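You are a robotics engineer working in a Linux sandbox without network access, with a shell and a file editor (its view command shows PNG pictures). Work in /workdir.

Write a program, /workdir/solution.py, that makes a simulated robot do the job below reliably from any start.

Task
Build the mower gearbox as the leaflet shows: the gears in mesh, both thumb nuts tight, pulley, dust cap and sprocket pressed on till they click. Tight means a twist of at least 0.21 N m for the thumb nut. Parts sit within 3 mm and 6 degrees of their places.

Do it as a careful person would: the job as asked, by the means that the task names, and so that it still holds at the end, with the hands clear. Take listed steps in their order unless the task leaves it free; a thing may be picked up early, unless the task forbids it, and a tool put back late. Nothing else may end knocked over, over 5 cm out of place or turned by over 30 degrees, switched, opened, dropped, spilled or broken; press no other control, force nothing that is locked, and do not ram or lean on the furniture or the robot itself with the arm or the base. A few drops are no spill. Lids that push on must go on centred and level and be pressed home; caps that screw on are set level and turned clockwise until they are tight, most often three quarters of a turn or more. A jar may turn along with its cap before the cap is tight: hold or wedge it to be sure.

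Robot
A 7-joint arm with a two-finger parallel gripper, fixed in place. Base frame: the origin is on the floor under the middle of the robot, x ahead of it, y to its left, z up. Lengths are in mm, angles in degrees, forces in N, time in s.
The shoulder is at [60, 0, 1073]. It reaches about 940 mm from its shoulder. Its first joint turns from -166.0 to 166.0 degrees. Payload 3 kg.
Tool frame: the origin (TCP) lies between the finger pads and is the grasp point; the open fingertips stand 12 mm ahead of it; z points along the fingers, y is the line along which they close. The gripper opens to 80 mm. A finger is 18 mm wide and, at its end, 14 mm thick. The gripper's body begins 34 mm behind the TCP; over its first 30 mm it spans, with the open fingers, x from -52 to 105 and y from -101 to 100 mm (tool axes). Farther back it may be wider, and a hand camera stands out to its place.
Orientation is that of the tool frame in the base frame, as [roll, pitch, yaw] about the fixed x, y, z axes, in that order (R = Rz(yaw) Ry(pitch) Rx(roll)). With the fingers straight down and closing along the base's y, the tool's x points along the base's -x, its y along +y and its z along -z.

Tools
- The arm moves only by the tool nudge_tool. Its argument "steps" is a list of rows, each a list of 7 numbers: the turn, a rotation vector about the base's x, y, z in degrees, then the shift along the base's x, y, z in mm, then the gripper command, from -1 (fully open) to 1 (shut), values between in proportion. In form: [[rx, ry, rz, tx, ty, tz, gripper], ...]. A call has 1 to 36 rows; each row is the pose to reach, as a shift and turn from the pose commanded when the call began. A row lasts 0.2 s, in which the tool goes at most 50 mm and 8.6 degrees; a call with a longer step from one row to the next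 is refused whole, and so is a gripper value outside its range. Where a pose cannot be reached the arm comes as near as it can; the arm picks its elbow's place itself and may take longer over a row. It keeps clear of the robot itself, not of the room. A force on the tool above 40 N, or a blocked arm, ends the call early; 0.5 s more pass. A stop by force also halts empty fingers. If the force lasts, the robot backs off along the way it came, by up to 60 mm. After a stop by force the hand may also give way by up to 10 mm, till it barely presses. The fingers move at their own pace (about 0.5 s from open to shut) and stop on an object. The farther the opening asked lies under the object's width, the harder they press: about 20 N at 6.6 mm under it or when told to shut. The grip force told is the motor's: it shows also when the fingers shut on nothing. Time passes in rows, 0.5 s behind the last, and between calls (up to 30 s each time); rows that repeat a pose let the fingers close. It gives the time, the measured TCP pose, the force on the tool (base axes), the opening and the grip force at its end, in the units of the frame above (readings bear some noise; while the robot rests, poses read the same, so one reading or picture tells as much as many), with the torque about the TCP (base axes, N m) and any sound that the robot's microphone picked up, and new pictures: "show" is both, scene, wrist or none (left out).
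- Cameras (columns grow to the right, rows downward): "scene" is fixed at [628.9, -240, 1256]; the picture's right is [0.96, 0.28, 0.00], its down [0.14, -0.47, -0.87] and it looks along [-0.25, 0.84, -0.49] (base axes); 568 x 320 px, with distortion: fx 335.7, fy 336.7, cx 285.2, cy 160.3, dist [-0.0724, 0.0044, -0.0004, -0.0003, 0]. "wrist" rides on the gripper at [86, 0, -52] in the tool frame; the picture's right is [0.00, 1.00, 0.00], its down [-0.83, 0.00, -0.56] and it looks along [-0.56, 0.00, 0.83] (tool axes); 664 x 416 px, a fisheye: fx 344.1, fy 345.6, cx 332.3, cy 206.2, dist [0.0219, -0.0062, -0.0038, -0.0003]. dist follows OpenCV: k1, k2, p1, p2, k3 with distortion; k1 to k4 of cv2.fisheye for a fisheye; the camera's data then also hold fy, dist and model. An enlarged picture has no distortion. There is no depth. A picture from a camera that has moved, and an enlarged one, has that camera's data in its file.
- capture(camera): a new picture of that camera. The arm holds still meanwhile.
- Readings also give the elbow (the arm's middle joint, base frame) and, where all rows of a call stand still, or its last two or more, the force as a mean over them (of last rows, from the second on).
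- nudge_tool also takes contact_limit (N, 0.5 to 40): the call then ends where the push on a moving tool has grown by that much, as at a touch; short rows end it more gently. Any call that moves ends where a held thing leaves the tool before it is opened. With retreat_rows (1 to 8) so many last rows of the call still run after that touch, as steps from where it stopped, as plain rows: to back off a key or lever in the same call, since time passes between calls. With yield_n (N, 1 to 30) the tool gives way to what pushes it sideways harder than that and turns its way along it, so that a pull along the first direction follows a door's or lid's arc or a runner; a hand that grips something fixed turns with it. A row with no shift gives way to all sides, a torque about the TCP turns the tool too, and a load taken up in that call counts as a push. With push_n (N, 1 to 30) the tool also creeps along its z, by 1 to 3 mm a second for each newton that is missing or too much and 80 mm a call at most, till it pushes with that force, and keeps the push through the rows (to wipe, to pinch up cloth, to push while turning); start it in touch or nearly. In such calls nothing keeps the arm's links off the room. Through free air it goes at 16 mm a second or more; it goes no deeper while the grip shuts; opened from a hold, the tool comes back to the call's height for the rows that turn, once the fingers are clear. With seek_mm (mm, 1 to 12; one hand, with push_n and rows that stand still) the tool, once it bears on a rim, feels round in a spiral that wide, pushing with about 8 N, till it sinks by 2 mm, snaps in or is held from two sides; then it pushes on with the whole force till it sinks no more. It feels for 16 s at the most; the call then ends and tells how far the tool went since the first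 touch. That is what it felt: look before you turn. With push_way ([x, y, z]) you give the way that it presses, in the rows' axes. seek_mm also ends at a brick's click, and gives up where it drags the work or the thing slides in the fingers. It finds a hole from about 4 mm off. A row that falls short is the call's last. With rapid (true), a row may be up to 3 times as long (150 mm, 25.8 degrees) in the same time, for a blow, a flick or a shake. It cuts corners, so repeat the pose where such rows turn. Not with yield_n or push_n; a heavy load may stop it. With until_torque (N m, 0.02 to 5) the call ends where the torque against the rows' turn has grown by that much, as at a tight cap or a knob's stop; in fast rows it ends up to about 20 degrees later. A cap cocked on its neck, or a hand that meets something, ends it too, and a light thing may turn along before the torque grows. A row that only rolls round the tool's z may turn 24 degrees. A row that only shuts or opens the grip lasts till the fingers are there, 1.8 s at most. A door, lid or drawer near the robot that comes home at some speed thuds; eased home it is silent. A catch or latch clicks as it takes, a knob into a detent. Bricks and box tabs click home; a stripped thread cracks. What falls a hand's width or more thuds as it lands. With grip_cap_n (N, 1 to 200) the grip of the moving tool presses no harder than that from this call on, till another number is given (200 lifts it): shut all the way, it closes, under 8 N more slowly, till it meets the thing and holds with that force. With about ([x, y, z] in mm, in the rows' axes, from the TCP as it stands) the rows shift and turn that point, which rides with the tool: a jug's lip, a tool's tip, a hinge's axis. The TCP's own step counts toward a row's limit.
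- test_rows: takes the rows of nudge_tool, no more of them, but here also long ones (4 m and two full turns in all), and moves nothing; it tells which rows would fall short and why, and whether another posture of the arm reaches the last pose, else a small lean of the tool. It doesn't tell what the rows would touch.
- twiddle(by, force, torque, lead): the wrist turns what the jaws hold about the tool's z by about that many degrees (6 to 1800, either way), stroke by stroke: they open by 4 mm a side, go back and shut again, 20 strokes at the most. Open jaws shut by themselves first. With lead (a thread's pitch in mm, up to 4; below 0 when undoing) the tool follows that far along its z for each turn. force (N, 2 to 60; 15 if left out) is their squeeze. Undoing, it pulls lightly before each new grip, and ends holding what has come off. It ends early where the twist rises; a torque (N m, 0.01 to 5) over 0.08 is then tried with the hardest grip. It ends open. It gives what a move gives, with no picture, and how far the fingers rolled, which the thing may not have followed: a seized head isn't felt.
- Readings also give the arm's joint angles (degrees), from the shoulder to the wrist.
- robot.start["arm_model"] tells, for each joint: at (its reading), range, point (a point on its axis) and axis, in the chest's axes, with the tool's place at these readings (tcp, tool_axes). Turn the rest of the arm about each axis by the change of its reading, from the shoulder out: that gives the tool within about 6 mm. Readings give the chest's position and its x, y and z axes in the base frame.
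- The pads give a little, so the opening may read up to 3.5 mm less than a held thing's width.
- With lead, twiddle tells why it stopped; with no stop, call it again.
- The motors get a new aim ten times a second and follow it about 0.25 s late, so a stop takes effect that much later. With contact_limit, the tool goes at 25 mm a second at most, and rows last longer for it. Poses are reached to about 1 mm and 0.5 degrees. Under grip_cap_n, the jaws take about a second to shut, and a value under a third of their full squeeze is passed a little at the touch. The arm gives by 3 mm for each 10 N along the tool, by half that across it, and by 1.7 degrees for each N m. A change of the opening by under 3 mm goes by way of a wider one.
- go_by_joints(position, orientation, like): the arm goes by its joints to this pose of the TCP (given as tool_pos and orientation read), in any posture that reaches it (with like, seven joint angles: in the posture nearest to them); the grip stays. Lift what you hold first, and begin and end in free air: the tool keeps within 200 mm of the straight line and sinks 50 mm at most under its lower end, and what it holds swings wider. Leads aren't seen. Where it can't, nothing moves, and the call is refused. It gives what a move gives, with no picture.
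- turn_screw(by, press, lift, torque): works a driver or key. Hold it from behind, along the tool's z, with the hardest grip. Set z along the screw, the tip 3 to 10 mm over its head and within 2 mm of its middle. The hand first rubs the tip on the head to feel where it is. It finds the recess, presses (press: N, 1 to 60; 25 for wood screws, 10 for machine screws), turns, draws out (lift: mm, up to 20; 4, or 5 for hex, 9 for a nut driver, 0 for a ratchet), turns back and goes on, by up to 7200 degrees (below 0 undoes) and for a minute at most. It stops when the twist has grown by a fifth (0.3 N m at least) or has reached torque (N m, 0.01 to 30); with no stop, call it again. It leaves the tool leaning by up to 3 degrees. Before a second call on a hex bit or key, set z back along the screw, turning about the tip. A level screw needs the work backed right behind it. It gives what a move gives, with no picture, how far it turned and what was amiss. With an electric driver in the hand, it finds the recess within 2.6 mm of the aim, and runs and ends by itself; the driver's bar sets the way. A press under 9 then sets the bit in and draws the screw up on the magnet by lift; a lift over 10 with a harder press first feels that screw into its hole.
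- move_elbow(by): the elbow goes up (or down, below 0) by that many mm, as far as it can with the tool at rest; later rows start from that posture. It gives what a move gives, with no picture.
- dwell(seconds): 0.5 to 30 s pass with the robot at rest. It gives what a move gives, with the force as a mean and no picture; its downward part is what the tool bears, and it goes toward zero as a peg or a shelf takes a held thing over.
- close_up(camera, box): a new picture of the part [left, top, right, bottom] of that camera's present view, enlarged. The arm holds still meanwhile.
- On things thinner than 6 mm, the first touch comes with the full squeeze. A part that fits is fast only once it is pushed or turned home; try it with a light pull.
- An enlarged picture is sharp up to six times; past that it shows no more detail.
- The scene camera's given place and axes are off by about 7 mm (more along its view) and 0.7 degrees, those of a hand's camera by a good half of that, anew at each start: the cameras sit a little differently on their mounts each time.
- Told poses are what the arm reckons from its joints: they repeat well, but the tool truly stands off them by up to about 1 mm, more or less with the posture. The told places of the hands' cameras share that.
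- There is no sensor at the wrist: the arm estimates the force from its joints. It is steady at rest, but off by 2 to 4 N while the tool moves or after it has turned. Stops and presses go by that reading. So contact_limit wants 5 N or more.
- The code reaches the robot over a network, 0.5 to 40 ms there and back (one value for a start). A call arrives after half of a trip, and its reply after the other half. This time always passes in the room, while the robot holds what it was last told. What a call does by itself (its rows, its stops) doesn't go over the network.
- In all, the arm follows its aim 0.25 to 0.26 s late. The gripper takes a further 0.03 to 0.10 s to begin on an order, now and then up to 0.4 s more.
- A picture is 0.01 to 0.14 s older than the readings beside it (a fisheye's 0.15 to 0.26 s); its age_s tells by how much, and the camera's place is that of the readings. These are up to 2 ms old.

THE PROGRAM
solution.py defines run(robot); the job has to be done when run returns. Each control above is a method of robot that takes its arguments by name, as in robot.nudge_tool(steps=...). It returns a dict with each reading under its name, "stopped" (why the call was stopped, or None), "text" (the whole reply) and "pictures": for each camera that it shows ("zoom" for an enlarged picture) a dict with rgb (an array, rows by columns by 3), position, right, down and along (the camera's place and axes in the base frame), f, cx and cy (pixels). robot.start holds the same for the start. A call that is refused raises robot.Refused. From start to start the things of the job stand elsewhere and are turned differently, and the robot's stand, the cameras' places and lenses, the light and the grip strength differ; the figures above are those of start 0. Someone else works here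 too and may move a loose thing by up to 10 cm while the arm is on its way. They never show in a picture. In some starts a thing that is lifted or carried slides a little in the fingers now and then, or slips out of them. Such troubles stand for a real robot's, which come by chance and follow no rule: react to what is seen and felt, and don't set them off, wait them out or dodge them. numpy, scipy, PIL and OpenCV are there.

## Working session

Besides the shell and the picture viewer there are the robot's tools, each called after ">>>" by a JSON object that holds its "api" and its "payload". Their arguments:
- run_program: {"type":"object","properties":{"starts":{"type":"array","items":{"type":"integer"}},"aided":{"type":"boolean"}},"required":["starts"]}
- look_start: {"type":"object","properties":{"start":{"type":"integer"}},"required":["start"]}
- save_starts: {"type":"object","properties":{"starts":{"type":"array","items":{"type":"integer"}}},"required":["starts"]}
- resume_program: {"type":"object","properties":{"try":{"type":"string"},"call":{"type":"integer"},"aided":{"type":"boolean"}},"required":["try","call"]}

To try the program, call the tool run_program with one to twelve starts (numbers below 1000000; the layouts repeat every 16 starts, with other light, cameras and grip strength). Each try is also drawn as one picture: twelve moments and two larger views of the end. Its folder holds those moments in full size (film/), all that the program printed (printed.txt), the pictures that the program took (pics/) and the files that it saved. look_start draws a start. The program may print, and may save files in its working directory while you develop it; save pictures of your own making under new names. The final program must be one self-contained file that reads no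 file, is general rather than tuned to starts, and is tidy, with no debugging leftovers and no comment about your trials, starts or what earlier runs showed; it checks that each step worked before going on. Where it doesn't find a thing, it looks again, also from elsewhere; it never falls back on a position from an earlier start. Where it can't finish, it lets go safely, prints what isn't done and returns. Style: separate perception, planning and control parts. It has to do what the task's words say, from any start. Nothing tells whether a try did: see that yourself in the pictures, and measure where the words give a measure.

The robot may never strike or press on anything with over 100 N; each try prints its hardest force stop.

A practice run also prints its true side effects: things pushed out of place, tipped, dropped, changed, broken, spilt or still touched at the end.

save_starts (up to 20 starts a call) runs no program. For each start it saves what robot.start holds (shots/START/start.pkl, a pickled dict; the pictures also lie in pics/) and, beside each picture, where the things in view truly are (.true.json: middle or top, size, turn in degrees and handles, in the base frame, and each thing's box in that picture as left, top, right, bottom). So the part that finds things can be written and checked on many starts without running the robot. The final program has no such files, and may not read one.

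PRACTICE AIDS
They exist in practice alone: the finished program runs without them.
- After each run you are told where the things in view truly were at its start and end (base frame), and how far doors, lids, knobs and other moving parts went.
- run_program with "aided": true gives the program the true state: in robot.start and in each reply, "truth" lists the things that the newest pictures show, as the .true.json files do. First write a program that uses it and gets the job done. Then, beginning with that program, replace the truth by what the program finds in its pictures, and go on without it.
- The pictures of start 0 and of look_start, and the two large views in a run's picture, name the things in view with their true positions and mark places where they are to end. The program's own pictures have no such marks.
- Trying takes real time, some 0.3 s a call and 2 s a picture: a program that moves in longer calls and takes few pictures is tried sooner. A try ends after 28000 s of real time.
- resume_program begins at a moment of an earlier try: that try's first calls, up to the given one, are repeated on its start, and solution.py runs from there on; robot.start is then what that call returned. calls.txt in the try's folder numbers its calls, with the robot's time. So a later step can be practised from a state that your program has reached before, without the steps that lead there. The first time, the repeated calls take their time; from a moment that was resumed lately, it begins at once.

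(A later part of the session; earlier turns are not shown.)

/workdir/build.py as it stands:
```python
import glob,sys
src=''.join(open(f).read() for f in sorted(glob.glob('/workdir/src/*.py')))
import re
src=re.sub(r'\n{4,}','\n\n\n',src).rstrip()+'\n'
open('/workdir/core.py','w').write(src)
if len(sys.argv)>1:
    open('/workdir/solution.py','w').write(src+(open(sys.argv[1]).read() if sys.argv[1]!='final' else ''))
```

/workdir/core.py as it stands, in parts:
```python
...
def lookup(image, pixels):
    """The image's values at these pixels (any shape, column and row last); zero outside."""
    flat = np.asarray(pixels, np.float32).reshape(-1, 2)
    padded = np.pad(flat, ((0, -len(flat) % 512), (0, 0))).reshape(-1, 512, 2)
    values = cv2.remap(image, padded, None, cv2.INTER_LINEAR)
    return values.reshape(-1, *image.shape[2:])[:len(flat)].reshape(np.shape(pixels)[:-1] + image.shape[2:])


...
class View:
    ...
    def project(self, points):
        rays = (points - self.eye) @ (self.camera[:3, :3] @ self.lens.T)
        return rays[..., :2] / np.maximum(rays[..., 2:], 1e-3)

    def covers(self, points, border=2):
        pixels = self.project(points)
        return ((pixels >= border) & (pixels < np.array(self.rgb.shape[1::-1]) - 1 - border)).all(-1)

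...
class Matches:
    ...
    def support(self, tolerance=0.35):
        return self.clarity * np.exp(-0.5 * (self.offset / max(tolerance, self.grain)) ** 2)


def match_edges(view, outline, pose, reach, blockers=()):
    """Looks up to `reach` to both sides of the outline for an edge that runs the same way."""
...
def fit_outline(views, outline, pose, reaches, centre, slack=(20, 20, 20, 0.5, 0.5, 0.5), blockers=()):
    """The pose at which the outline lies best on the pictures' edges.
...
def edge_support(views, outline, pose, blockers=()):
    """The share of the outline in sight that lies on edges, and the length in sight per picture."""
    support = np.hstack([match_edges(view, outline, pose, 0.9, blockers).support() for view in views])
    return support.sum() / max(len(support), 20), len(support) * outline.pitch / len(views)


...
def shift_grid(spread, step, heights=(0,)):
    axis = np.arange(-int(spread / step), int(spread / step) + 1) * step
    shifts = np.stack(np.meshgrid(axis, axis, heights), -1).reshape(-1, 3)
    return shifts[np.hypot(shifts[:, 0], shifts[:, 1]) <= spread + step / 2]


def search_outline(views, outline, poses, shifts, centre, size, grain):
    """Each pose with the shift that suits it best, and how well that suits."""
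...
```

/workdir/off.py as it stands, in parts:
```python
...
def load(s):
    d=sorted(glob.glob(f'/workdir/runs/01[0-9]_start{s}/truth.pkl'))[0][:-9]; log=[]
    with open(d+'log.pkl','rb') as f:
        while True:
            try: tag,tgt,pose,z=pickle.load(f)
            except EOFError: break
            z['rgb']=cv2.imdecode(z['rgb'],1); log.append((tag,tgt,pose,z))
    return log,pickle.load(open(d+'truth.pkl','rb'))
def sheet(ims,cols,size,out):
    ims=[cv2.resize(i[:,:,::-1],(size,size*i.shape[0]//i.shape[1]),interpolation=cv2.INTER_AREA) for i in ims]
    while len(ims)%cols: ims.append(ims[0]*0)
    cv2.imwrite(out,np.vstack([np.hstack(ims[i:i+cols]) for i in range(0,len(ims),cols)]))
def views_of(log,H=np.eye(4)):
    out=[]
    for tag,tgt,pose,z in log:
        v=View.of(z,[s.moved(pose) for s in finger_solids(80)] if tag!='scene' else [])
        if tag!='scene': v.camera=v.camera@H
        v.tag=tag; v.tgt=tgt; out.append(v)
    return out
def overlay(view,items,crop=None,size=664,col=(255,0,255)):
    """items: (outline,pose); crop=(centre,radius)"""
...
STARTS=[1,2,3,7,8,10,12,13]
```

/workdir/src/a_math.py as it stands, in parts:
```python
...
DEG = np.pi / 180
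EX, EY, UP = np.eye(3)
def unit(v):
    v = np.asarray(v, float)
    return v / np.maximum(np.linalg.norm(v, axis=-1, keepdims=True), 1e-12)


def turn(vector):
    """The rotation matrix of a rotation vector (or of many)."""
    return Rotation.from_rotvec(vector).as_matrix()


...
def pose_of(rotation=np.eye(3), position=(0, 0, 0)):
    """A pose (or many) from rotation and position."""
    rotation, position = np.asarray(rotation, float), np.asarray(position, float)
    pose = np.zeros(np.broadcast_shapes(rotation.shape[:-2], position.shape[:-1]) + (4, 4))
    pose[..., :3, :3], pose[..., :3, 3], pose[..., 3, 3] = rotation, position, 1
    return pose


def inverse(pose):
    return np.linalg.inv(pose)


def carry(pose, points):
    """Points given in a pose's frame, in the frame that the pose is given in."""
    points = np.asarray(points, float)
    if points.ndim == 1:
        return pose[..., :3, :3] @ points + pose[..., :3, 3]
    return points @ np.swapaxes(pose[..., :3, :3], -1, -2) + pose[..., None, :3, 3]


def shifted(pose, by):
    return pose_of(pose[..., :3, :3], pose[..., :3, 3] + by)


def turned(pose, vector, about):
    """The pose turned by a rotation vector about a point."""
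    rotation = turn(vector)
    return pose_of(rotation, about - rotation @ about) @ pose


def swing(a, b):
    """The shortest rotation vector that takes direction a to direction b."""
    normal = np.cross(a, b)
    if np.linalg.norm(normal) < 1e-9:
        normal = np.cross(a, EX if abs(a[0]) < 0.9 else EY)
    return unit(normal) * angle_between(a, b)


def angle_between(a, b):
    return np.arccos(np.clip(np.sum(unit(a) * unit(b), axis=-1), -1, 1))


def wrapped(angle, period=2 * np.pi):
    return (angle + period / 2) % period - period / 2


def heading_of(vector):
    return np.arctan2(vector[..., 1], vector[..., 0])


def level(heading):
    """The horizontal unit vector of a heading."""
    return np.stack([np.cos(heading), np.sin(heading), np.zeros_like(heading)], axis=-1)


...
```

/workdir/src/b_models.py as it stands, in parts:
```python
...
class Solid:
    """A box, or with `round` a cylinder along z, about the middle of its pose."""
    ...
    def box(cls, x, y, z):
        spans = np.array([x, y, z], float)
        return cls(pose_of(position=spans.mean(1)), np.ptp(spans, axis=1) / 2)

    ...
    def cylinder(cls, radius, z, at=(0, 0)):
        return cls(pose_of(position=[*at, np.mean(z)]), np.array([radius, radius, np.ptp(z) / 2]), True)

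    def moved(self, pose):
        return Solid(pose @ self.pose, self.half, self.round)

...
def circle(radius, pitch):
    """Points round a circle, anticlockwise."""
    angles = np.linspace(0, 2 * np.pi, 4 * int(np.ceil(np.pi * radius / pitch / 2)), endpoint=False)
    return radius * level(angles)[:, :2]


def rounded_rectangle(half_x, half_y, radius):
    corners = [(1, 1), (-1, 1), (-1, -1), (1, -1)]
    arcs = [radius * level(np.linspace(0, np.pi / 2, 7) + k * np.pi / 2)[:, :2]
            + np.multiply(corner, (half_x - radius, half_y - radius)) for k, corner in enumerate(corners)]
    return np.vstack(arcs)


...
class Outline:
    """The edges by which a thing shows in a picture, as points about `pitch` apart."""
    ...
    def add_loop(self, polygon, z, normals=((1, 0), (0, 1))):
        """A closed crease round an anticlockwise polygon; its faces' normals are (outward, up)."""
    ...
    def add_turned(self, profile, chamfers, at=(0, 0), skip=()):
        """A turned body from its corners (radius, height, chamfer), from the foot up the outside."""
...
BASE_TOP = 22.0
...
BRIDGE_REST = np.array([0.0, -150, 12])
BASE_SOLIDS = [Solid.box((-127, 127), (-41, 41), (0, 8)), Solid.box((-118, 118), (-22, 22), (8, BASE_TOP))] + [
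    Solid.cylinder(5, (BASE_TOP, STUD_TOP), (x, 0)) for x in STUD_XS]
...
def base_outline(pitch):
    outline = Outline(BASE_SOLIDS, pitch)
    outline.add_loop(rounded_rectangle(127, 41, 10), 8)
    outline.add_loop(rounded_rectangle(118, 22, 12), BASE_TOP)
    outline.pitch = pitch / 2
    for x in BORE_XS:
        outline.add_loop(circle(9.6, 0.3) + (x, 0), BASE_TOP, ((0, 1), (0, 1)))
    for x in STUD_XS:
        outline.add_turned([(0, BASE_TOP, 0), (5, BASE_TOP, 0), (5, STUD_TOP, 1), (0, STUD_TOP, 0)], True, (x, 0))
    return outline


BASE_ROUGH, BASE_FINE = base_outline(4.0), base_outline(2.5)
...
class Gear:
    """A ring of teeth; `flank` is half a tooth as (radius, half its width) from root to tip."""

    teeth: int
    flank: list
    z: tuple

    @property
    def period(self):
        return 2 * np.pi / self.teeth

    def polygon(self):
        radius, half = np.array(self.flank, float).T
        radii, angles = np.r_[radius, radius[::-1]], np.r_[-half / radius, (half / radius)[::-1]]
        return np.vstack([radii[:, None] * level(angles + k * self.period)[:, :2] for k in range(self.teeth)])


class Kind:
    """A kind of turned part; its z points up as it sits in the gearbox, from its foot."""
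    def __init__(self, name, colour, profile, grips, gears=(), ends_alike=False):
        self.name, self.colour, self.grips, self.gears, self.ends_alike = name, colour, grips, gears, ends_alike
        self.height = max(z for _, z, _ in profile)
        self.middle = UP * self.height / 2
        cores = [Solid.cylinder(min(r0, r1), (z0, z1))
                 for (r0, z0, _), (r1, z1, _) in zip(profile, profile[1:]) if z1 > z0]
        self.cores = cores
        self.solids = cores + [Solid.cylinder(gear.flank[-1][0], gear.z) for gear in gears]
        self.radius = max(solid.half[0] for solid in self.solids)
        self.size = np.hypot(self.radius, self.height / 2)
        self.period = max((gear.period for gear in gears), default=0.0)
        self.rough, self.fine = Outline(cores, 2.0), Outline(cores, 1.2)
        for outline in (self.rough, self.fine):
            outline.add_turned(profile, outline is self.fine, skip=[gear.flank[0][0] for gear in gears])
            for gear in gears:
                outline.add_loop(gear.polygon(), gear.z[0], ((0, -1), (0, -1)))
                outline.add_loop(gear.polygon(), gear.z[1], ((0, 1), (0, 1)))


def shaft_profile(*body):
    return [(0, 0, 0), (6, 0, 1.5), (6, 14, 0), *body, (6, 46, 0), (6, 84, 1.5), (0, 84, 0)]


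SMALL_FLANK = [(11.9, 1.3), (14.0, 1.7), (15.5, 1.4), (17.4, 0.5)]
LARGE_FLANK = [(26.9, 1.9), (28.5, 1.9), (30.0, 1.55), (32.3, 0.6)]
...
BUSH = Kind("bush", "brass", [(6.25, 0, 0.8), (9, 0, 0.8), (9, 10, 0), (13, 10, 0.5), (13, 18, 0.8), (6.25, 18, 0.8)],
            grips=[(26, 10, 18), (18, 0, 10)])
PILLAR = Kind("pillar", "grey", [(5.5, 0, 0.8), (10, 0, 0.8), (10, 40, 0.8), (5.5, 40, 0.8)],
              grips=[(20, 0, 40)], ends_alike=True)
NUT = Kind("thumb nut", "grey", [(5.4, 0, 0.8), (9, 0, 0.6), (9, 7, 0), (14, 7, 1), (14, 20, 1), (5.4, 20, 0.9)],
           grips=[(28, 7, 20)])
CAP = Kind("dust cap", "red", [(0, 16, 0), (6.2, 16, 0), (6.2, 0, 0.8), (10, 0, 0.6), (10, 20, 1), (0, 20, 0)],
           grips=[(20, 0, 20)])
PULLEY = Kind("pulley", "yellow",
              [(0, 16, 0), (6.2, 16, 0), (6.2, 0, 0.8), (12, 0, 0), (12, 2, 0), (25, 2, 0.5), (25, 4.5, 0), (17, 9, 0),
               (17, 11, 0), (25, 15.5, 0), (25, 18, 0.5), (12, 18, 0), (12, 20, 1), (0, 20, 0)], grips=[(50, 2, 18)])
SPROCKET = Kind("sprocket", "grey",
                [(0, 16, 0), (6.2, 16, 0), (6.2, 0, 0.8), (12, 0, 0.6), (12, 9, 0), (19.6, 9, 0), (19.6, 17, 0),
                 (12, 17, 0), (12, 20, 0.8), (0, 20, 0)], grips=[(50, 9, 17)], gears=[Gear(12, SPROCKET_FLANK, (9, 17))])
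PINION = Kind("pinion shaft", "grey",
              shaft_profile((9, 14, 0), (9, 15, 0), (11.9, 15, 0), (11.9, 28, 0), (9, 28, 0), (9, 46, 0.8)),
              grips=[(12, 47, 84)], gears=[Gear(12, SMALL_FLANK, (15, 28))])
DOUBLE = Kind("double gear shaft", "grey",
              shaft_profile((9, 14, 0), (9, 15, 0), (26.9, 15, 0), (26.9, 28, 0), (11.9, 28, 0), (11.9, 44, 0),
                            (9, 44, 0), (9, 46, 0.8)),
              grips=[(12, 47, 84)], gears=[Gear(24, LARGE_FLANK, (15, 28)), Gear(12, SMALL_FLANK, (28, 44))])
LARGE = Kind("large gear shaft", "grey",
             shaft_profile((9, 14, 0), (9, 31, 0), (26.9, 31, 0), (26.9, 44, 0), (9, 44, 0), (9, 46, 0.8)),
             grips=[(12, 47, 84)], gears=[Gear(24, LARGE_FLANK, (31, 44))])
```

```bash
cd /workdir && python3 - <<'EOF'
s=open('/workdir/src/b_models.py').read()
s=s.replace("rounded_rectangle(127, 41, 10), 8)","rounded_rectangle(128, 41, 14), 8)").replace("circle(9.6, 0.3) + (x, 0), BASE_TOP","circle(9.25, 0.3) + (x, 0), BASE_TOP").replace("Solid.box((-127, 127), (-41, 41), (0, 8))","Solid.box((-128, 128), (-41, 41), (0, 8))")
open('/workdir/src/b_models.py','w').write(s)
EOF
python3 build.py; cat > t2.py <<'EOF'
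from off import *
cal=pickle.load(open('v/cal.pkl','rb'))
for s in STARTS:
    log,T=load(s); H,B=cal[s]
    def pick(V): return [v for v in V if v.tag!='scene' and v.covers(carry(B,np.array([[-45,0,22],[0,0,22],[45,0,22],[100,0,82],[-100,0,82.]]))).sum()>=3]
    V=pick(views_of(log,H)); planes=[]; sh=[]
    for v in V:
        P=fit_outline([v],BASE_FINE,B,(3,2,1.5,1,1),22*UP,(5,5,5,.02,.02,.02))
        m=match_edges(v,BASE_FINE,P,1.0); rays=m.points+m.offset[:,None]*m.across-v.eye
        planes.append((v,carry(inverse(P),m.points),unit(np.cross(rays,np.cross(m.across,rays)))@v.camera[:3,:3],m.support(.5)))
        sh.append((carry(P,22*UP)-carry(B,22*UP))@v.camera[:3,:3])
    if s in (7,12): print(np.array(sh).T)
    for free in (0,1):
        def misses(x):
            M=pose_of(turn(x[:3]/300),x[3:6]); F=turned(shifted(B,x[6:9]),UP*x[9]/100,B[:3,3]); k=np.array([1+x[10]/100*free,1+x[10]/100*free,1])
            return np.hstack([w*np.sum(n*carry(inverse(v.camera@M)@F,p)*k,1) for v,p,n,w in planes]+[x/100])
        r=optimize.least_squares(misses,np.zeros(11)); print(s,free,r.x,round(r.cost,1),np.sqrt(np.mean(r.fun**2)).round(2))
EOF
python3 t2.py
```

```text
1 0 [-0.67  0.08  0.21  0.11 -1.19  0.94 -0.13  0.19 -1.07 -0.05  0.  ] 610.7 0.39
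1 1 [-0.88  0.09  0.21  0.1  -1.41 -0.36 -0.09  0.18 -1.22 -0.05  0.52] 600.7 0.39
2 0 [-0.21  0.15  0.   -0.12 -0.22  0.32  0.    0.04 -0.03  0.05  0.  ] 398.8 0.32
2 1 [-0.26  0.14 -0.   -0.11 -0.27  0.04  0.01  0.05 -0.06  0.05  0.11] 398.2 0.32
3 0 [ 0.2   1.07 -0.18 -0.87  0.29 -0.05 -0.04 -0.05  0.11  0.07  0.  ] 786.3 0.44
3 1 [ 0.58  1.05 -0.19 -0.85  0.68  2.21 -0.08 -0.09  0.36  0.07 -0.87] 756.5 0.44
[[-0.07 -0.04  0.69 -0.36  0.04 -0.94 -0.11 -3.05  3.14  3.02  0.96 -1.07]
 [-0.41  0.02  0.65  0.29 -0.47  0.61 -0.23 -0.16 -0.01 -0.1  -0.41 -0.78]
 [ 1.13  0.03  0.94  0.43  0.71 -3.13 -1.76  0.54  0.17  0.11  0.98  0.53]]
7 0 [ 0.02  0.3   0.14 -0.34 -0.26  0.41 -0.22  0.21 -0.36  0.05  0.  ] 2038.8 0.72
7 1 [-0.04  0.3   0.14 -0.34 -0.32  0.1  -0.21  0.21 -0.4   0.05  0.13] 2038.1 0.72
8 0 [-0.63  0.46 -0.05 -0.4  -0.89 -0.1  -0.06 -0.16 -0.23  0.1   0.  ] 663.5 0.41
8 1 [-0.53  0.46 -0.05 -0.4  -0.79  0.42 -0.07 -0.17 -0.18  0.1  -0.2 ] 661.9 0.41
10 0 [-0.92  0.29 -0.1  -0.32 -1.24  0.65 -0.04 -0.12 -0.23  0.1   0.  ] 403.7 0.32
10 1 [-1.11  0.28 -0.1  -0.31 -1.43 -0.32 -0.02 -0.1  -0.34  0.1   0.4 ] 398.0 0.32
[[ 0.13 -0.35 -0.23  0.34 -0.08 -0.06  0.7  -1.83 -1.18  3.95  0.88  0.09]
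 [-0.12  0.04  0.08 -0.18  0.65  0.76  0.01 -1.04  0.13 -0.78 -0.45  0.1 ]
 [ 0.24  0.12 -0.29 -0.69  0.25 -0.18 -0.44  0.76  0.61 -0.42  1.58 -0.3 ]]
12 0 [-0.42  0.16  0.14 -0.25 -0.27 -0.32 -0.24  0.25  0.08 -0.01  0.  ] 2304.9 0.76
12 1 [ 0.01  0.17  0.14 -0.26  0.17  1.89 -0.28  0.21  0.31 -0.01 -0.88] 2272.8 0.76
13 0 [-0.07  0.11 -0.11 -0.11 -0.12  0.04 -0.11  0.02  0.12  0.04  0.  ] 818.7 0.45
13 1 [ 0.12  0.1  -0.11 -0.1   0.08  1.03 -0.13 -0.    0.23  0.04 -0.39] 812.6 0.45
```

```bash
cd /workdir
python3 - <<'EOF'
s=open('/workdir/src/b_models.py').read()
old=s[s.index("        self.rough, self.fine = Outline(cores, 2.0)"):s.index("def shaft_profile")]
new='''        self.rims = np.array([(s.half[0], s.pose[2, 3] + side * s.half[2]) for s in self.solids for side in (-1, 1)])
        pitch_radii = {gear.flank[0][0]: gear.flank[2][0] for gear in gears}
        self.rough, self.fine = Outline(self.solids, self.size / 9), Outline(cores, min(self.size / 14, 1.6))
        self.rough.add_turned([(pitch_radii.get(r, r), z, cut) for r, z, cut in profile], False)
        self.fine.add_turned(profile, True, skip=pitch_radii)
        for gear in gears:
            self.fine.add_loop(gear.polygon(), gear.z[0], ((0, -1), (0, -1)))
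            self.fine.add_loop(gear.polygon(), gear.z[1], ((0, 1), (0, 1)))

    def depth(self, axes):
        """How far its lowest point lies under its middle when its axis points these ways."""
        rise = np.asarray(axes)[..., 2:].clip(-1, 1)
        return (self.rims[:, 0] * np.sqrt(1 - rise ** 2) - (self.rims[:, 1] - self.height / 2) * rise).max(-1)

    def posed(self, middles, axes):
        """Its pose (or many) from the place of its middle and its axis."""
        rotation = turn(level(heading_of(axes) + np.pi / 2) * angle_between(UP, axes)[..., None])
        return pose_of(rotation, middles - axes * self.height / 2)


'''
s=s.replace(old,new)
open('/workdir/src/b_models.py','w').write(s)
EOF
cat > src/c3_parts.py <<'EOF'


@dataclass(eq=False)
class Part:
    """A part as last seen: its pose, the share of its outline that lay on edges, and that outline's length."""

    kind: Kind
    pose: np.ndarray
    support: float = 1.0
    length: float = 0.0

    @property
    def axis(self):
        return self.pose[:3, 2]

    @property
    def middle(self):
        return carry(self.pose, self.kind.middle)

    @property
    def tilt(self):
        return angle_between(self.axis, UP)

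    @property
    def solids(self):
        return [solid.moved(self.pose) for solid in self.kind.solids]

    @property
    def evidence(self):
        return (self.support - 0.3) * np.sqrt(self.length)


def axes_round(step, most=np.pi):
    """Directions about `step` apart, up to the angle `most` from the vertical."""
    rings = [(tilt, max(1, round(2 * np.pi * np.sin(tilt) / step)))
             for tilt in np.linspace(0, most, round(most / step) + 1)]
    return np.vstack([level(np.arange(n) * 2 * np.pi / n) * np.sin(tilt) + UP * np.cos(tilt) for tilt, n in rings])


def fit_part(views, kind, pose, reach=2.0, slack=(20, 20, 20, 0.5, 0.5, 0.5), blockers=()):
    """The part whose outline lies best on the edges, from a pose that is off by about `reach`."""
    def fitted(outline, start, reaches):
        return fit_outline(views, outline, start, reaches, kind.middle, slack, blockers)

    if kind.gears:
        pose = fitted(kind.rough, pose, (reach * 2, reach * 1.5, reach * 1.5))
        phases = pose @ pose_of(turn(np.outer(np.arange(10) * kind.period / 10, UP)))
        pose = max(phases, key=lambda phase: sum(
            match_edges(view, kind.fine, phase, 1.5, blockers).support(0.6).sum() for view in views))
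    else:
        pose = fitted(kind.rough, pose, (reach * 1.5, reach))
    pose = fitted(kind.fine, pose, (1.5, 1.2, 0.9, 0.7))
    return Part(kind, pose, *edge_support(views, kind.fine, pose, blockers))


def find_part(views, kind, near, spread, floors, blockers=(), tries=3):
    """The likeliest part of this kind within `spread` of a place, with its lowest point at one of the `floors`."""
    grain = 0.5 + kind.size / 36
    axes = axes_round(min(5 * grain / kind.size, 15 * DEG), np.pi / 2 if kind.ends_alike else np.pi)
    floor = np.mean(floors)
    middles = np.c_[np.tile(near[:2], (len(axes), 1)), floor + kind.depth(axes)]
    poses, merit = search_outline(views, kind.rough, kind.posed(middles, axes), shift_grid(spread, grain, floors - floor),
                                  middles.mean(0), kind.size, grain)
    found = []
    for _ in range(tries):
        best = merit.argmax()
        found.append(fit_part(views, kind, poses[best], 1.6 * grain, blockers=blockers))
        merit[angle_between(axes, axes[best]) < 20 * DEG] = -1
    return max(found, key=lambda part: part.evidence)
EOF
cat >> off.py <<'EOF'
KIND={'flanged bush':BUSH,'pillar':PILLAR,'thumb nut':NUT,'dust cap':CAP,'belt pulley':PULLEY,'drive sprocket':SPROCKET,'pinion shaft':PINION,'double gear shaft':DOUBLE,'large gear shaft':LARGE}
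EOF
python3 build.py; cat > t3.py <<'EOF'
from off import *
import sys
cal=pickle.load(open('v/cal.pkl','rb')); res={}
for s in STARTS:
    log,T=load(s); H,B=cal[s]; V=[v for v in views_of(log,H) if v.tag.startswith('near')]; line=[]; t=time.time()
    for i in range(0,len(V),2):
        vs=V[i:i+2]; k=KIND[vs[0].tag[5:]]; c=vs[0].tgt; th=[t for t in T['truth'] if np.allclose(t['centre'],c)][0]
        p=find_part(vs,k,c+[4,-3,0],10,B[2,3]+np.arange(-16,3,2.))
        res[s,i]=(k.name,p.pose)
        e=p.middle-c; te=p.tilt/DEG; te=min(te,180-te) if k.ends_alike else te
        line.append(f"{k.name[:4]}{i} {p.support:.2f}"+(f" e={np.linalg.norm(e):.0f}" if np.linalg.norm(e)>3.5 else '')+(f" t={te:.0f}/{th['tilt']}" if abs(te-th['tilt'])>2.5 else ''))
    print(s,round(time.time()-t),' | '.join(line))
pickle.dump(res,open('v/near.pkl','wb'))
EOF
python3 t3.py
```

```text
1 11 doub0 0.28 e=10 | larg2 0.34 | bush4 0.67 t=5/0 | bush6 0.68 | pini8 0.35 t=3/0 | bush10 0.57 t=7/0 | bush12 0.69 | pill14 0.64 | thum16 0.67 | pull18 0.60 t=3/0 | dust20 0.70 | bush22 0.68 | thum24 0.75 | bush26 0.61 t=61/73 | pill28 0.69
2 12 larg0 0.54 | doub2 0.33 e=4 t=3/0 | bush4 0.74 | bush6 0.86 | bush8 0.69 e=4 | pini10 0.41 e=4 | pull12 0.73 | thum14 0.76 | bush16 0.85 | bush18 0.87 | pill20 0.79 | pill22 0.79 | dust24 0.83 | bush26 0.89 | thum28 0.73
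3 12 pini0 0.42 e=6 | doub2 0.30 e=5 t=6/0 | larg4 0.41 | bush6 0.81 | bush8 0.48 e=15 t=61/73 | bush10 0.74 t=3/0 | pill12 0.78 | bush14 0.76 t=3/0 | pill16 0.72 | bush18 0.92 | pull20 0.50 t=152/32 | thum22 0.72 t=4/0 | dust24 0.80 | bush26 0.78 | thum28 0.72
7 11 bush0 0.74 | doub2 0.18 e=11 t=22/0 | bush4 0.77 | larg6 0.62 | pini8 0.41 | thum10 0.61 | bush12 0.82 | bush14 0.70 | bush16 0.57 e=8 t=118/66 | pill18 0.78 | bush20 0.84 | thum22 0.83 | dust24 0.73 | pull26 0.85 | pill28 0.85
8 11 larg0 0.53 e=4 | doub2 0.18 e=14 t=13/0 | pini4 0.41 | bush6 0.61 t=6/0 | bush8 0.75 | bush10 0.72 | dust12 0.91 | pill14 0.62 | thum16 0.75 | thum18 0.63 e=4 | bush20 0.83 | bush22 0.82 | bush24 0.77 | pull26 0.49 e=4 t=4/0 | pill28 0.76 e=4
10 10 doub0 0.22 e=15 t=3/0 | bush2 0.67 | larg4 0.43 e=7 t=120/60 | pini6 0.44 | pill8 0.65 | bush10 0.89 | bush12 0.67 t=3/0 | bush14 0.75 | bush16 0.90 | pull18 0.67 | dust20 0.87 | pill22 0.71 | thum24 0.69 | thum26 0.82 | bush28 0.74
12 9 doub0 0.25 t=4/0 | pini2 0.60 | larg4 0.51 | bush6 0.74 | bush8 0.87 | bush10 0.84 | dust12 0.72 | bush14 0.50 e=5 t=29/0 | pull16 0.72 | pill18 0.65 | thum20 0.76 t=3/0 | bush22 0.90 | bush24 0.72 | pill26 0.60 | thum28 0.65
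13 10 bush0 0.88 | larg2 0.40 t=3/0 | doub4 0.34 t=3/0 | bush6 0.66 e=5 t=65/69 | bush8 0.83 | bush10 0.94 | thum12 0.82 | pini14 0.41 e=24 t=69/0 | thum16 0.82 | pull18 0.82 | pill20 0.73 | bush22 0.75 | pill24 0.76 | bush26 0.87 | dust28 0.93
```

```bash
cd /workdir && cat > t4.py <<'EOF'
from off import *
import sys
cal=pickle.load(open('v/cal.pkl','rb')); res=pickle.load(open('v/near.pkl','rb')); ims=[]
for a in sys.argv[1:]:
    s,i,j=map(int,a.split(',')); log,T=load(s); H,B=cal[s]; V=[v for v in views_of(log,H) if v.tag.startswith('near')]
    k=KIND[V[i].tag[5:]]; P=res[s,i][1]; th=[t for t in T['truth'] if np.allclose(t['centre'],V[i].tgt)][0]
    sl=(5,5,1,.1,.1,.5)
    if th['tilt']==0: P=k.posed(V[i].tgt+[0,0,B[2,3]-754],UP); sl=(5,5,.1,.001,.001,.5)
    p=fit_part([V[i+j]],k,P,2,sl)
    ims.append(overlay(V[i+j],[(k.fine,p.pose)],(p.middle,k.size*1.02),533))
sheet(ims,3,533,'v/m1.png')
EOF
python3 t4.py 8,2,0 8,4,0 7,6,0 8,0,1 1,0,1 10,4,0
```

```text
(no output)
```

View /workdir/v/m1.png

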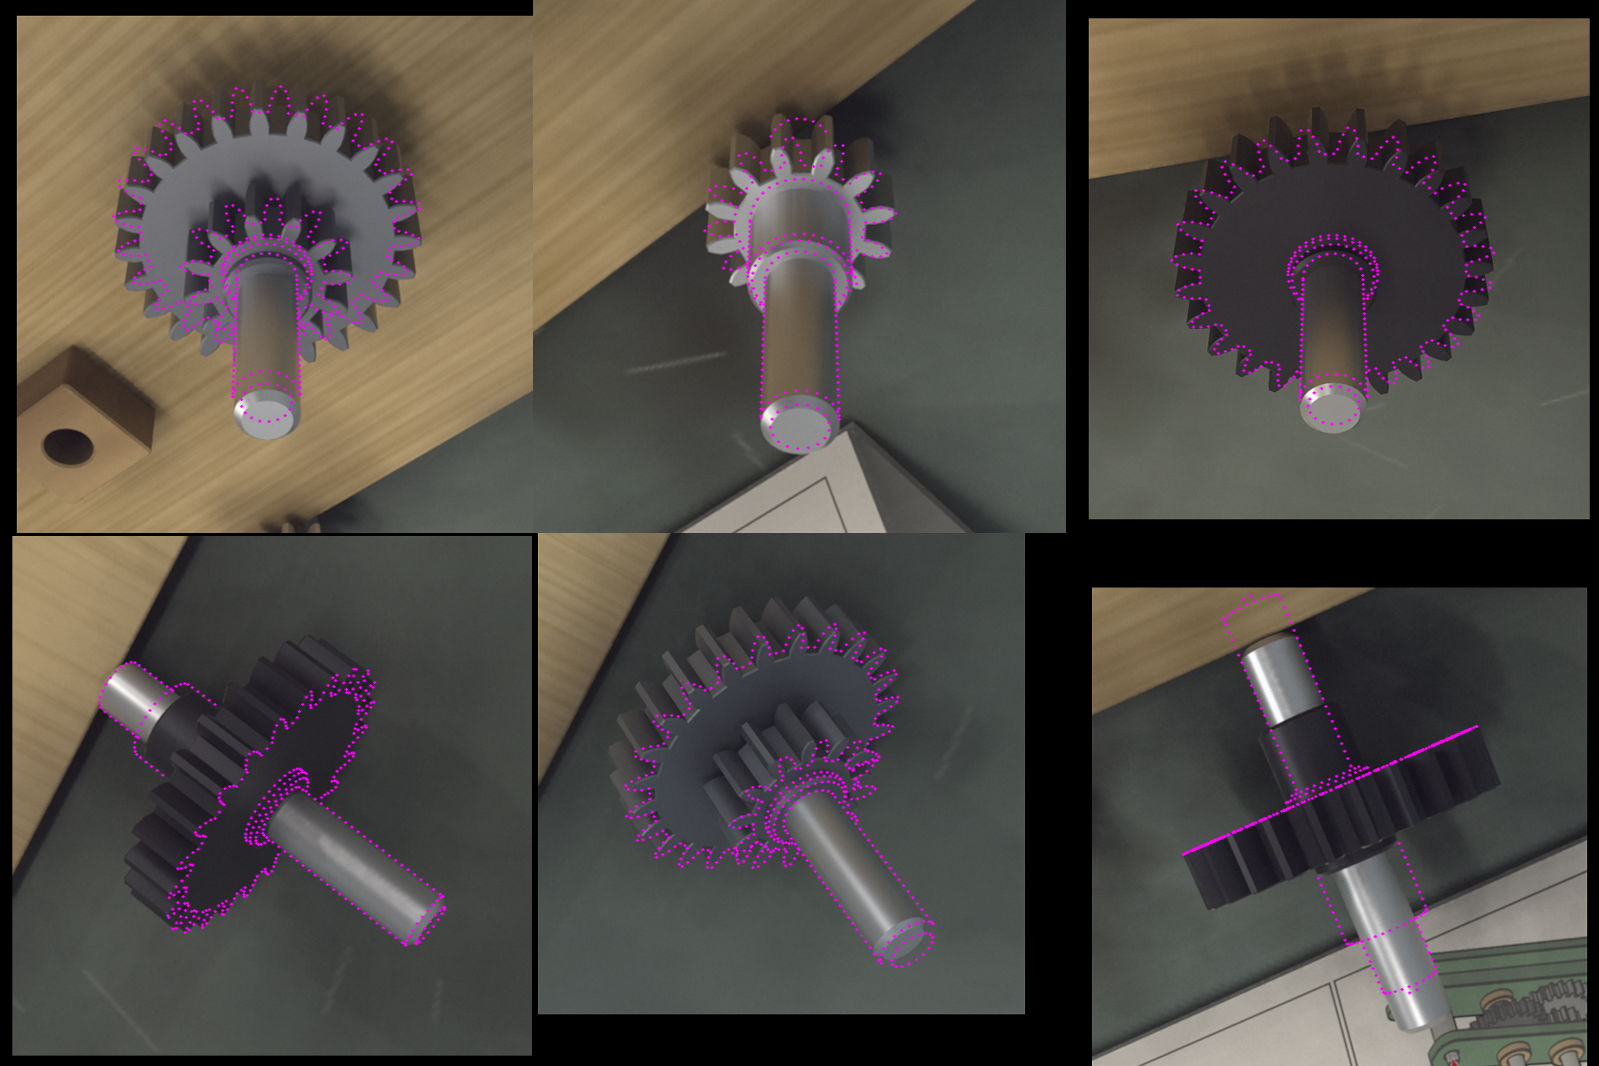

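```bash
cd /workdir && cat > t5.py <<'EOF'
from off import *
cal=pickle.load(open('v/cal.pkl','rb'))
rod=Outline([Solid.cylinder(6,(50,84))],0.8); rod.add_turned([(0,52,0),(6,52,0),(6,84,1.3),(0,84,0)],True); rod.creases=rod.creases[rod.creases[:,0,2]>60]
out={}; ims=[]
for s in STARTS:
    log,T=load(s); H,B=cal[s]; V=[v for v in views_of(log,H) if v.tag.startswith('near') and 'shaft' in v.tag]
    for v in V:
        k=KIND[v.tag[5:]]; th=[t for t in T['truth'] if np.allclose(t['centre'],v.tgt)][0]
        if th['tilt']: continue
        P=k.posed(v.tgt+[0,0,B[2,3]-754],UP); 
        Ps,m=search_outline([v],rod,P[None],shift_grid(7,0.5),carry(P,UP*68),25,0.6)
        P=fit_outline([v],rod,Ps[0],(1.5,1,.7,.7),UP*80,(5,5,.01,1e-4,1e-4,1e-4)); sup=edge_support([v],rod,P)[0]
        if sup<0.6: continue
        r=[]
        for g in k.gears:
            o=Outline([Solid.cylinder(9,(0,20)),Solid.cylinder(6,(20,60))],1.2); o.add_loop(g.polygon(),0,((0,1),(0,1)))
            c=[(z,a) for z in np.arange(g.z[1]-3,g.z[1]+6,1.) for a in np.arange(8)*g.period/8]
            def at(z,a): return P@pose_of(turn(UP*a),UP*z)
            z,a=max(c,key=lambda c:match_edges(v,o,at(*c),1.2).support(.6).sum())
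            Q=fit_outline([v],o,at(z,a),(1.2,1,.7,.7),UP*0,(.01,.01,5,1e-4,1e-4,.5)); z=(inverse(P)@Q)[2,3]
            out.setdefault((k.name,g.teeth),[]).append((z,edge_support([v],o,Q)[0],heading_of(Q[:3,0])/DEG-th['yaw']))
            if s in (8,12) and len(ims)<40:
                u=np.linspace(-1,1,400)*(g.flank[-1][0]+2); pts=carry(Q,np.stack([*np.meshgrid(u,u),np.zeros((400,400))],-1).reshape(-1,3)).reshape(400,400,3)
                im=cv2.convertScaleAbs(lookup(v.rgb,v.project(pts)),alpha=1.6)
                cv2.polylines(im,[np.int32((g.polygon()/u[-1]+1)*199.5*16)],True,(255,0,255),1,cv2.LINE_AA,4); ims.append(im)
for k,v in out.items(): v=np.array(v); v[:,2]=wrapped(v[:,2],360/k[1]); print(k); print(v.T)
sheet(ims[:8],4,400,'v/m1.png')
EOF
python3 t5.py
```

```text
('large gear shaft', 24)
[[43.5  43.72 44.14 45.08 44.26 44.1  43.66 43.75 43.74 44.11]
 [ 0.82  0.74  0.88  0.75  0.8   0.73  0.86  0.83  0.85  0.76]
 [-7.26  7.47 -7.37  7.32  7.26  7.07 -7.37 -7.33 -7.41  7.35]]
('pinion shaft', 12)
[[28.78 28.69 28.93 28.99 29.83 30.16 29.9  30.5  29.45 28.84 28.55 28.04 29.   28.79 29.37 29.36]
 [ 0.74  0.7   0.78  0.79  0.86  0.84  0.8   0.85  0.81  0.76  0.68  0.68  0.84  0.83  0.83  0.81]
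 [ 0.5   0.7   0.46 -0.61 -0.09 -0.35 -0.21  0.48  0.36  0.26  0.6   0.45  0.62 -0.11  0.15 -0.17]]
('double gear shaft', 24)
[[29.65 29.63 30.08 30.26 30.43 30.21 29.55 29.87 28.89 28.55 29.03 29.15 29.58 29.94]
 [ 0.87  0.78  0.81  0.8   0.87  0.83  0.78  0.77  0.62  0.65  0.7   0.83  0.8   0.77]
 [ 7.47 -7.42  6.94  6.83  7.46  7.45 -7.42  7.4  -7.32 -7.27 -7.05 -7.08 -7.5   6.94]]
('double gear shaft', 12)
[[43.23 42.96 43.72 43.97 43.78 43.82 43.08 43.12 42.57 41.96 42.61 43.17 43.1  43.2 ]
 [ 0.78  0.75  0.79  0.77  0.8   0.8   0.71  0.71  0.68  0.71  0.72  0.81  0.74  0.81]
 [-0.12 -0.13 -0.63 -0.74  0.12 -0.16  0.04 -0.13  0.61  0.17  0.5   0.43  0.11 -0.45]]
```

View /workdir/v/m1.png

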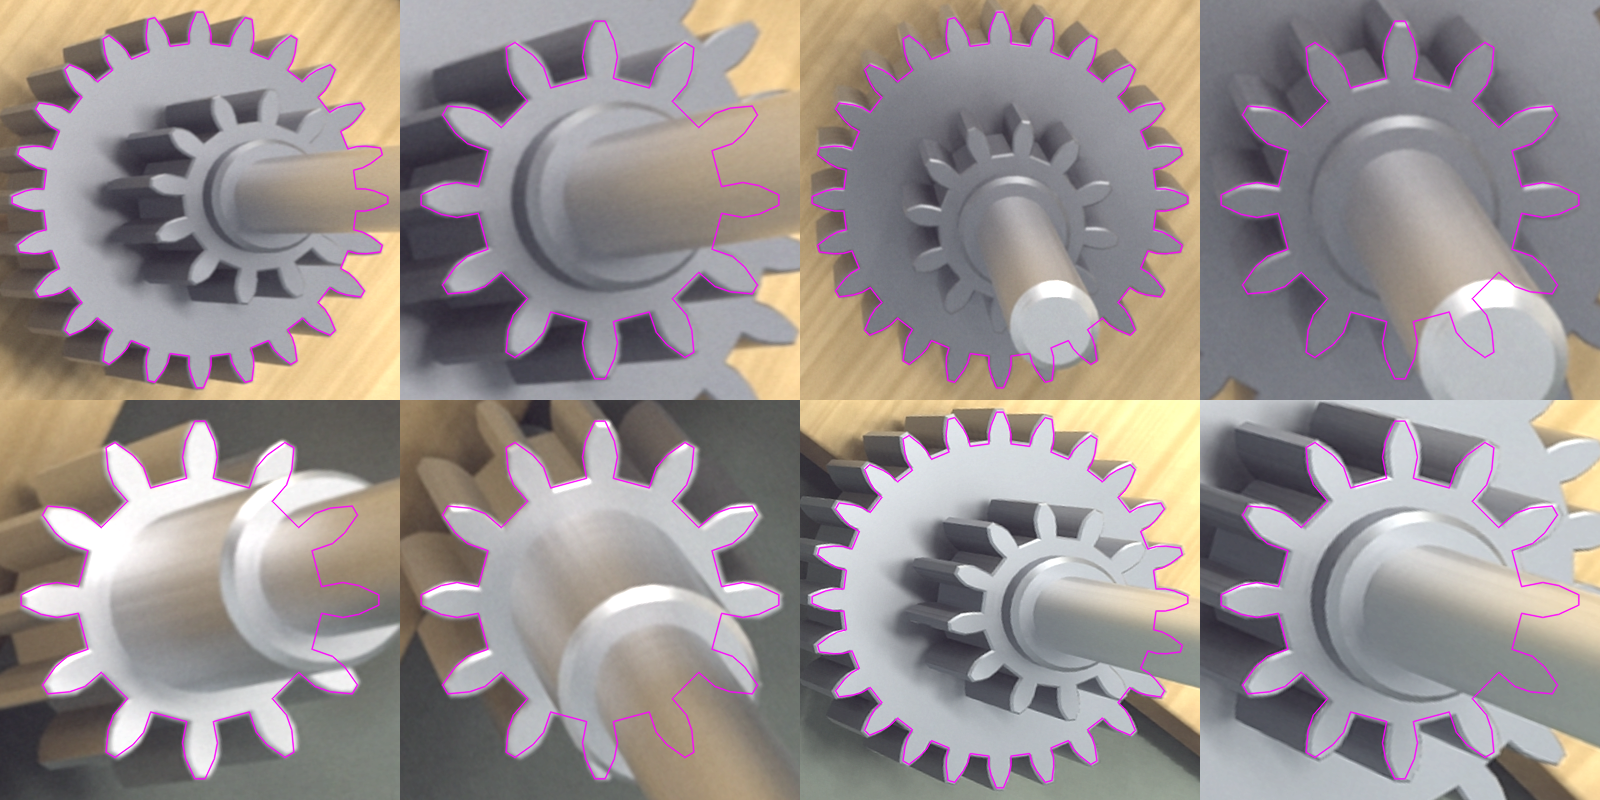

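```bash
cd /workdir && python3 - <<'EOF'
s=open('/workdir/src/b_models.py').read()
s=s.replace("    z: tuple\n","    z: tuple\n    phase: float = 0.0\n")
s=s.replace("level(angles + k * self.period)","level(angles + self.phase + k * self.period)")
s=s[:s.index('PINION = Kind')]+'''PINION = Kind("pinion shaft", "grey",
              shaft_profile((9, 17, 0), (11.9, 17, 0), (11.9, 29, 0), (9, 29, 0)),
              grips=[(12, 47, 84)], gears=[Gear(12, SMALL_FLANK, (17, 29))])
DOUBLE = Kind("double gear shaft", "grey",
              shaft_profile((9, 17, 0), (26.9, 17, 0), (26.9, 29.6, 0), (11.9, 29.6, 0), (11.9, 43.2, 0), (9, 43.2, 0)),
              grips=[(12, 47, 84)],
              gears=[Gear(24, LARGE_FLANK, (17, 29.6), 7.5 * DEG), Gear(12, SMALL_FLANK, (29.6, 43.2))])
LARGE = Kind("large gear shaft", "grey",
             shaft_profile((9, 31, 0), (26.9, 31, 0), (26.9, 43.8, 0), (9, 43.8, 0)),
             grips=[(12, 47, 84)], gears=[Gear(24, LARGE_FLANK, (31, 43.8))])
'''
s=s.replace("return [(0, 0, 0), (6, 0, 1.5), (6, 14, 0), *body, (6, 46, 0), (6, 84, 1.5), (0, 84, 0)]","return [(0, 0, 0), (6, 0, 1.2), (6, 15, 0), (9, 15, 0.8), *body, (9, 46, 0.8), (6, 46, 0), (6, 84, 1.2), (0, 84, 0)]")
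open('/workdir/src/b_models.py','w').write(s)
EOF
python3 build.py; python3 t3.py | cut -c1-330; cat > t6.py <<'EOF'
from off import *
cal=pickle.load(open('v/cal.pkl','rb')); res=pickle.load(open('v/near.pkl','rb')); acc={}
for s in STARTS:
    log,T=load(s); H,B=cal[s]; V=[v for v in views_of(log,H) if v.tag.startswith('near')]
    for i,v in enumerate(V):
        k=KIND[v.tag[5:]]; P=res[s,i//2*2][1]; th=[t for t in T['truth'] if np.allclose(t['centre'],v.tgt)][0]
        if abs(angle_between(P[:3,2],UP)/DEG-th['tilt'])>8 and not k.ends_alike: continue
        sl=(5,5,5,.1,.1,.5)
        if th['tilt'] in (0,180):
            P=turned(P,swing(P[:3,2],UP*np.sign(P[2,2])),carry(P,k.middle)); P[2,3]+=v.tgt[2]+B[2,3]-754-carry(P,k.middle)[2]; sl=(5,5,.01,1e-4,1e-4,.5)
        P=fit_outline([v],k.fine,P,(2,1.5,1,.7,.7),k.middle,sl)
        if edge_support([v],k.fine,P)[0]<0.45: continue
        m=match_edges(v,k.fine,P,1.3); p=carry(inverse(P),m.points); a=m.across@P[:3,:3]; r=np.hypot(p[:,0],p[:,1])
        zs=set(np.round(k.fine.creases[:,0,2],1))
        for x,n,o,c,rr in zip(p,a,m.offset,m.clarity,r):
            z=round(x[2],1); out=unit([x[0],x[1],0])
            if any(z==round(zz,1) for g in k.gears for zz in g.z) and rr>11: key=(k.name,'gear',z)
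            elif z in zs: key=(k.name,round(rr,1),z)
            else: key=(k.name,round(rr,1),'wall')
            acc.setdefault(key,[]).append((n@out,n[2],o,c))
last=None
for k in sorted(acc,key=lambda k:(k[0],str(k[2]),str(k[1]))):
    v=np.array(acc[k])
    if len(v)<40: continue
    r=optimize.least_squares(lambda d:np.r_[(v[:,:2]@d-v[:,2])*v[:,3],d*0.3],[0,0],loss='cauchy',f_scale=0.15)
    if k[0]!=last: print('\n',k[0],end=': '); last=k[0]
    print(f"({k[1]},{k[2]}) {r.x[0]:+.1f},{r.x[1]:+.1f} s{np.mean(v[:,3]*np.exp(-.5*((v[:,:2]@r.x-v[:,2])/.2)**2)):.1f}",end=' | ')
EOF
python3 t6.py
```

```text
1 8 doub0 0.25 e=9 t=29/34 | larg2 0.35 | bush4 0.67 t=5/0 | bush6 0.68 | pini8 0.35 t=4/0 | bush10 0.57 t=7/0 | bush12 0.69 | pill14 0.64 | thum16 0.67 | pull18 0.60 t=3/0 | dust20 0.70 | bush22 0.68 | thum24 0.75 | bush26 0.61 t=61/73 | pill28 0.69
2 8 larg0 0.43 | doub2 0.35 e=4 | bush4 0.74 | bush6 0.86 | bush8 0.69 e=4 | pini10 0.49 | pull12 0.73 | thum14 0.76 | bush16 0.85 | bush18 0.87 | pill20 0.79 | pill22 0.79 | dust24 0.83 | bush26 0.89 | thum28 0.73
3 9 pini0 0.41 e=6 | doub2 0.31 e=5 t=4/0 | larg4 0.42 | bush6 0.81 | bush8 0.48 e=15 t=61/73 | bush10 0.74 t=3/0 | pill12 0.78 | bush14 0.76 t=3/0 | pill16 0.72 | bush18 0.92 | pull20 0.50 t=152/32 | thum22 0.72 t=4/0 | dust24 0.80 | bush26 0.78 | thum28 0.72
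7 9 bush0 0.74 | doub2 0.20 e=19 t=13/0 | bush4 0.77 | larg6 0.42 | pini8 0.43 | thum10 0.61 | bush12 0.82 | bush14 0.70 | bush16 0.57 e=8 t=118/66 | pill18 0.78 | bush20 0.84 | thum22 0.83 | dust24 0.73 | pull26 0.85 | pill28 0.85
8 8 larg0 0.51 e=4 | doub2 0.15 e=23 t=148/0 | pini4 0.39 | bush6 0.61 t=6/0 | bush8 0.75 | bush10 0.72 | dust12 0.91 | pill14 0.62 | thum16 0.75 | thum18 0.63 e=4 | bush20 0.83 | bush22 0.82 | bush24 0.77 | pull26 0.49 e=4 t=4/0 | pill28 0.76 e=4
10 8 doub0 0.23 e=16 t=3/0 | bush2 0.67 | larg4 0.46 t=57/60 | pini6 0.45 | pill8 0.65 | bush10 0.89 | bush12 0.67 t=3/0 | bush14 0.75 | bush16 0.90 | pull18 0.67 | dust20 0.87 | pill22 0.71 | thum24 0.69 | thum26 0.82 | bush28 0.74
12 7 doub0 0.27 t=4/0 | pini2 0.59 | larg4 0.51 | bush6 0.74 | bush8 0.87 | bush10 0.84 | dust12 0.72 | bush14 0.50 e=5 t=29/0 | pull16 0.72 | pill18 0.65 | thum20 0.76 t=3/0 | bush22 0.90 | bush24 0.72 | pill26 0.60 | thum28 0.65
13 7 bush0 0.88 | larg2 0.41 t=3/0 | doub4 0.32 t=3/0 | bush6 0.66 e=5 t=65/69 | bush8 0.83 | bush10 0.94 | thum12 0.82 | pini14 0.37 e=4 t=3/0 | thum16 0.82 | pull18 0.82 | pill20 0.73 | bush22 0.75 | pill24 0.76 | bush26 0.87 | dust28 0.93

 bush: (8.2,-0.0) +0.1,-0.1 s0.6 | (7.0,0.0) -0.0,-0.1 s0.6 | (6.2,0.8) +0.0,-0.1 s0.9 | (9.0,0.8) +0.1,-0.1 s0.8 | (12.5,10.0) -0.2,-0.1 s0.6 | (9.0,10.0) +0.1,-0.3 s0.6 | (13.0,10.5) +0.1,+0.2 s0.8 | (13.0,17.2) +0.1,-0.0 s0.9 | (6.2,17.2) +0.0,-0.0 s0.9 | (12.2,18.0) +0.1,+0.1 s0.7 | (7.0,18.0) +0.0,+0.2 s0.7 | (13.0,wall) -0.0,+0.0 s0.9 | (9.0,wall) +0.0,+0.0 s0.8 | 
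 double gear shaft: (gear,29.6) +0.1,-0.2 s0.8 | (gear,43.2) -0.2,-0.1 s0.2 | (6.0,wall) +0.0,+0.0 s0.8 | 
 dust cap: (7.0,0.0) +0.1,-0.4 s0.8 | (9.4,0.0) +0.1,-0.9 s0.5 | (10.0,0.6) +0.0,+0.1 s0.8 | (6.2,0.8) +0.0,-0.1 s1.0 | (10.0,19.0) +0.1,+0.1 s0.8 | (9.0,20.0) +0.2,+0.2 s0.6 | (10.0,wall) +0.0,+0.0 s0.9 | 
 large gear shaft: (6.0,1.2) -0.5,-0.7 s0.4 | (9.0,15.8) -2.1,-0.5 s0.4 | (gear,31.0) +1.6,-0.0 s0.4 | (9.0,43.8) +0.0,+0.2 s0.6 | (gear,43.8) +0.2,-0.1 s0.6 | (9.0,45.2) -0.0,+0.8 s0.6 | (6.0,46.0) -0.0,+0.8 s0.5 | (8.2,46.0) +0.6,-0.0 s0.4 | (6.0,82.8) +0.0,-0.3 s0.7 | (4.8,84.0) -0.1,+0.1 s0.6 | (6.0,wall) -0.0,+0.0 s0.8 | (9.0,wall) -0.1,+0.0 s0.5 | 
 pillar: (10.0,0.8) +0.0,-0.2 s0.7 | (10.0,39.2) +0.1,-0.1 s0.8 | (5.5,39.2) -0.0,-0.0 s0.9 | (6.3,40.0) +0.0,+0.3 s0.5 | (9.2,40.0) +0.0,+0.2 s0.6 | (10.0,wall) +0.1,+0.0 s0.8 | 
 pinion shaft: (6.0,1.2) +0.1,-0.3 s0.3 | (9.0,29.0) -0.0,+0.3 s0.5 | (gear,29.0) +0.2,+0.0 s0.4 | (9.0,45.2) +0.1,+0.5 s0.6 | (6.0,46.0) -0.0,+0.5 s0.6 | (8.2,46.0) +0.1,+0.4 s0.4 | (6.0,82.8) +0.0,-0.3 s0.6 | (4.8,84.0) -0.1,+0.2 s0.5 | (6.0,wall) +0.0,+0.0 s0.8 | (9.0,wall) +0.0,+0.0 s0.8 | 
 pulley: (25.0,15.5) -0.0,+0.0 s0.6 | (25.0,17.5) +0.1,+0.2 s0.7 | (12.0,18.0) +0.0,+1.1 s0.8 | (24.5,18.0) +0.3,+0.4 s0.5 | (12.0,19.0) +0.0,+0.1 s0.7 | (25.0,2.5) +0.0,-0.0 s0.8 | (11.0,20.0) +0.2,+0.3 s0.7 | (25.0,4.5) +0.2,+0.2 s0.7 | 
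 thumb nut: (6.2,0.0) -0.1,-0.2 s0.8 | (8.4,0.0) -0.0,-0.1 s0.8 | (9.0,0.6) +0.1,+0.1 s0.8 | (5.4,0.8) -0.0,-0.2 s0.9 | (14.0,19.0) +0.1,+0.1 s0.8 | (5.4,19.1) -0.0,+0.1 s0.9 | (13.0,20.0) +0.2,+0.3 s0.8 | (6.3,20.0) -0.0,+0.2 s0.7 | (13.0,7.0) +0.2,-0.2 s0.7 | (9.0,7.0) -0.0,-0.1 s0.5 | (14.0,8.0) +0.1,-0.1 s0.8 | (14.0,wall) +0.1,+0.0 s0.7 | (9.0,wall) +0.0,+0.0 s0.8 | 
```

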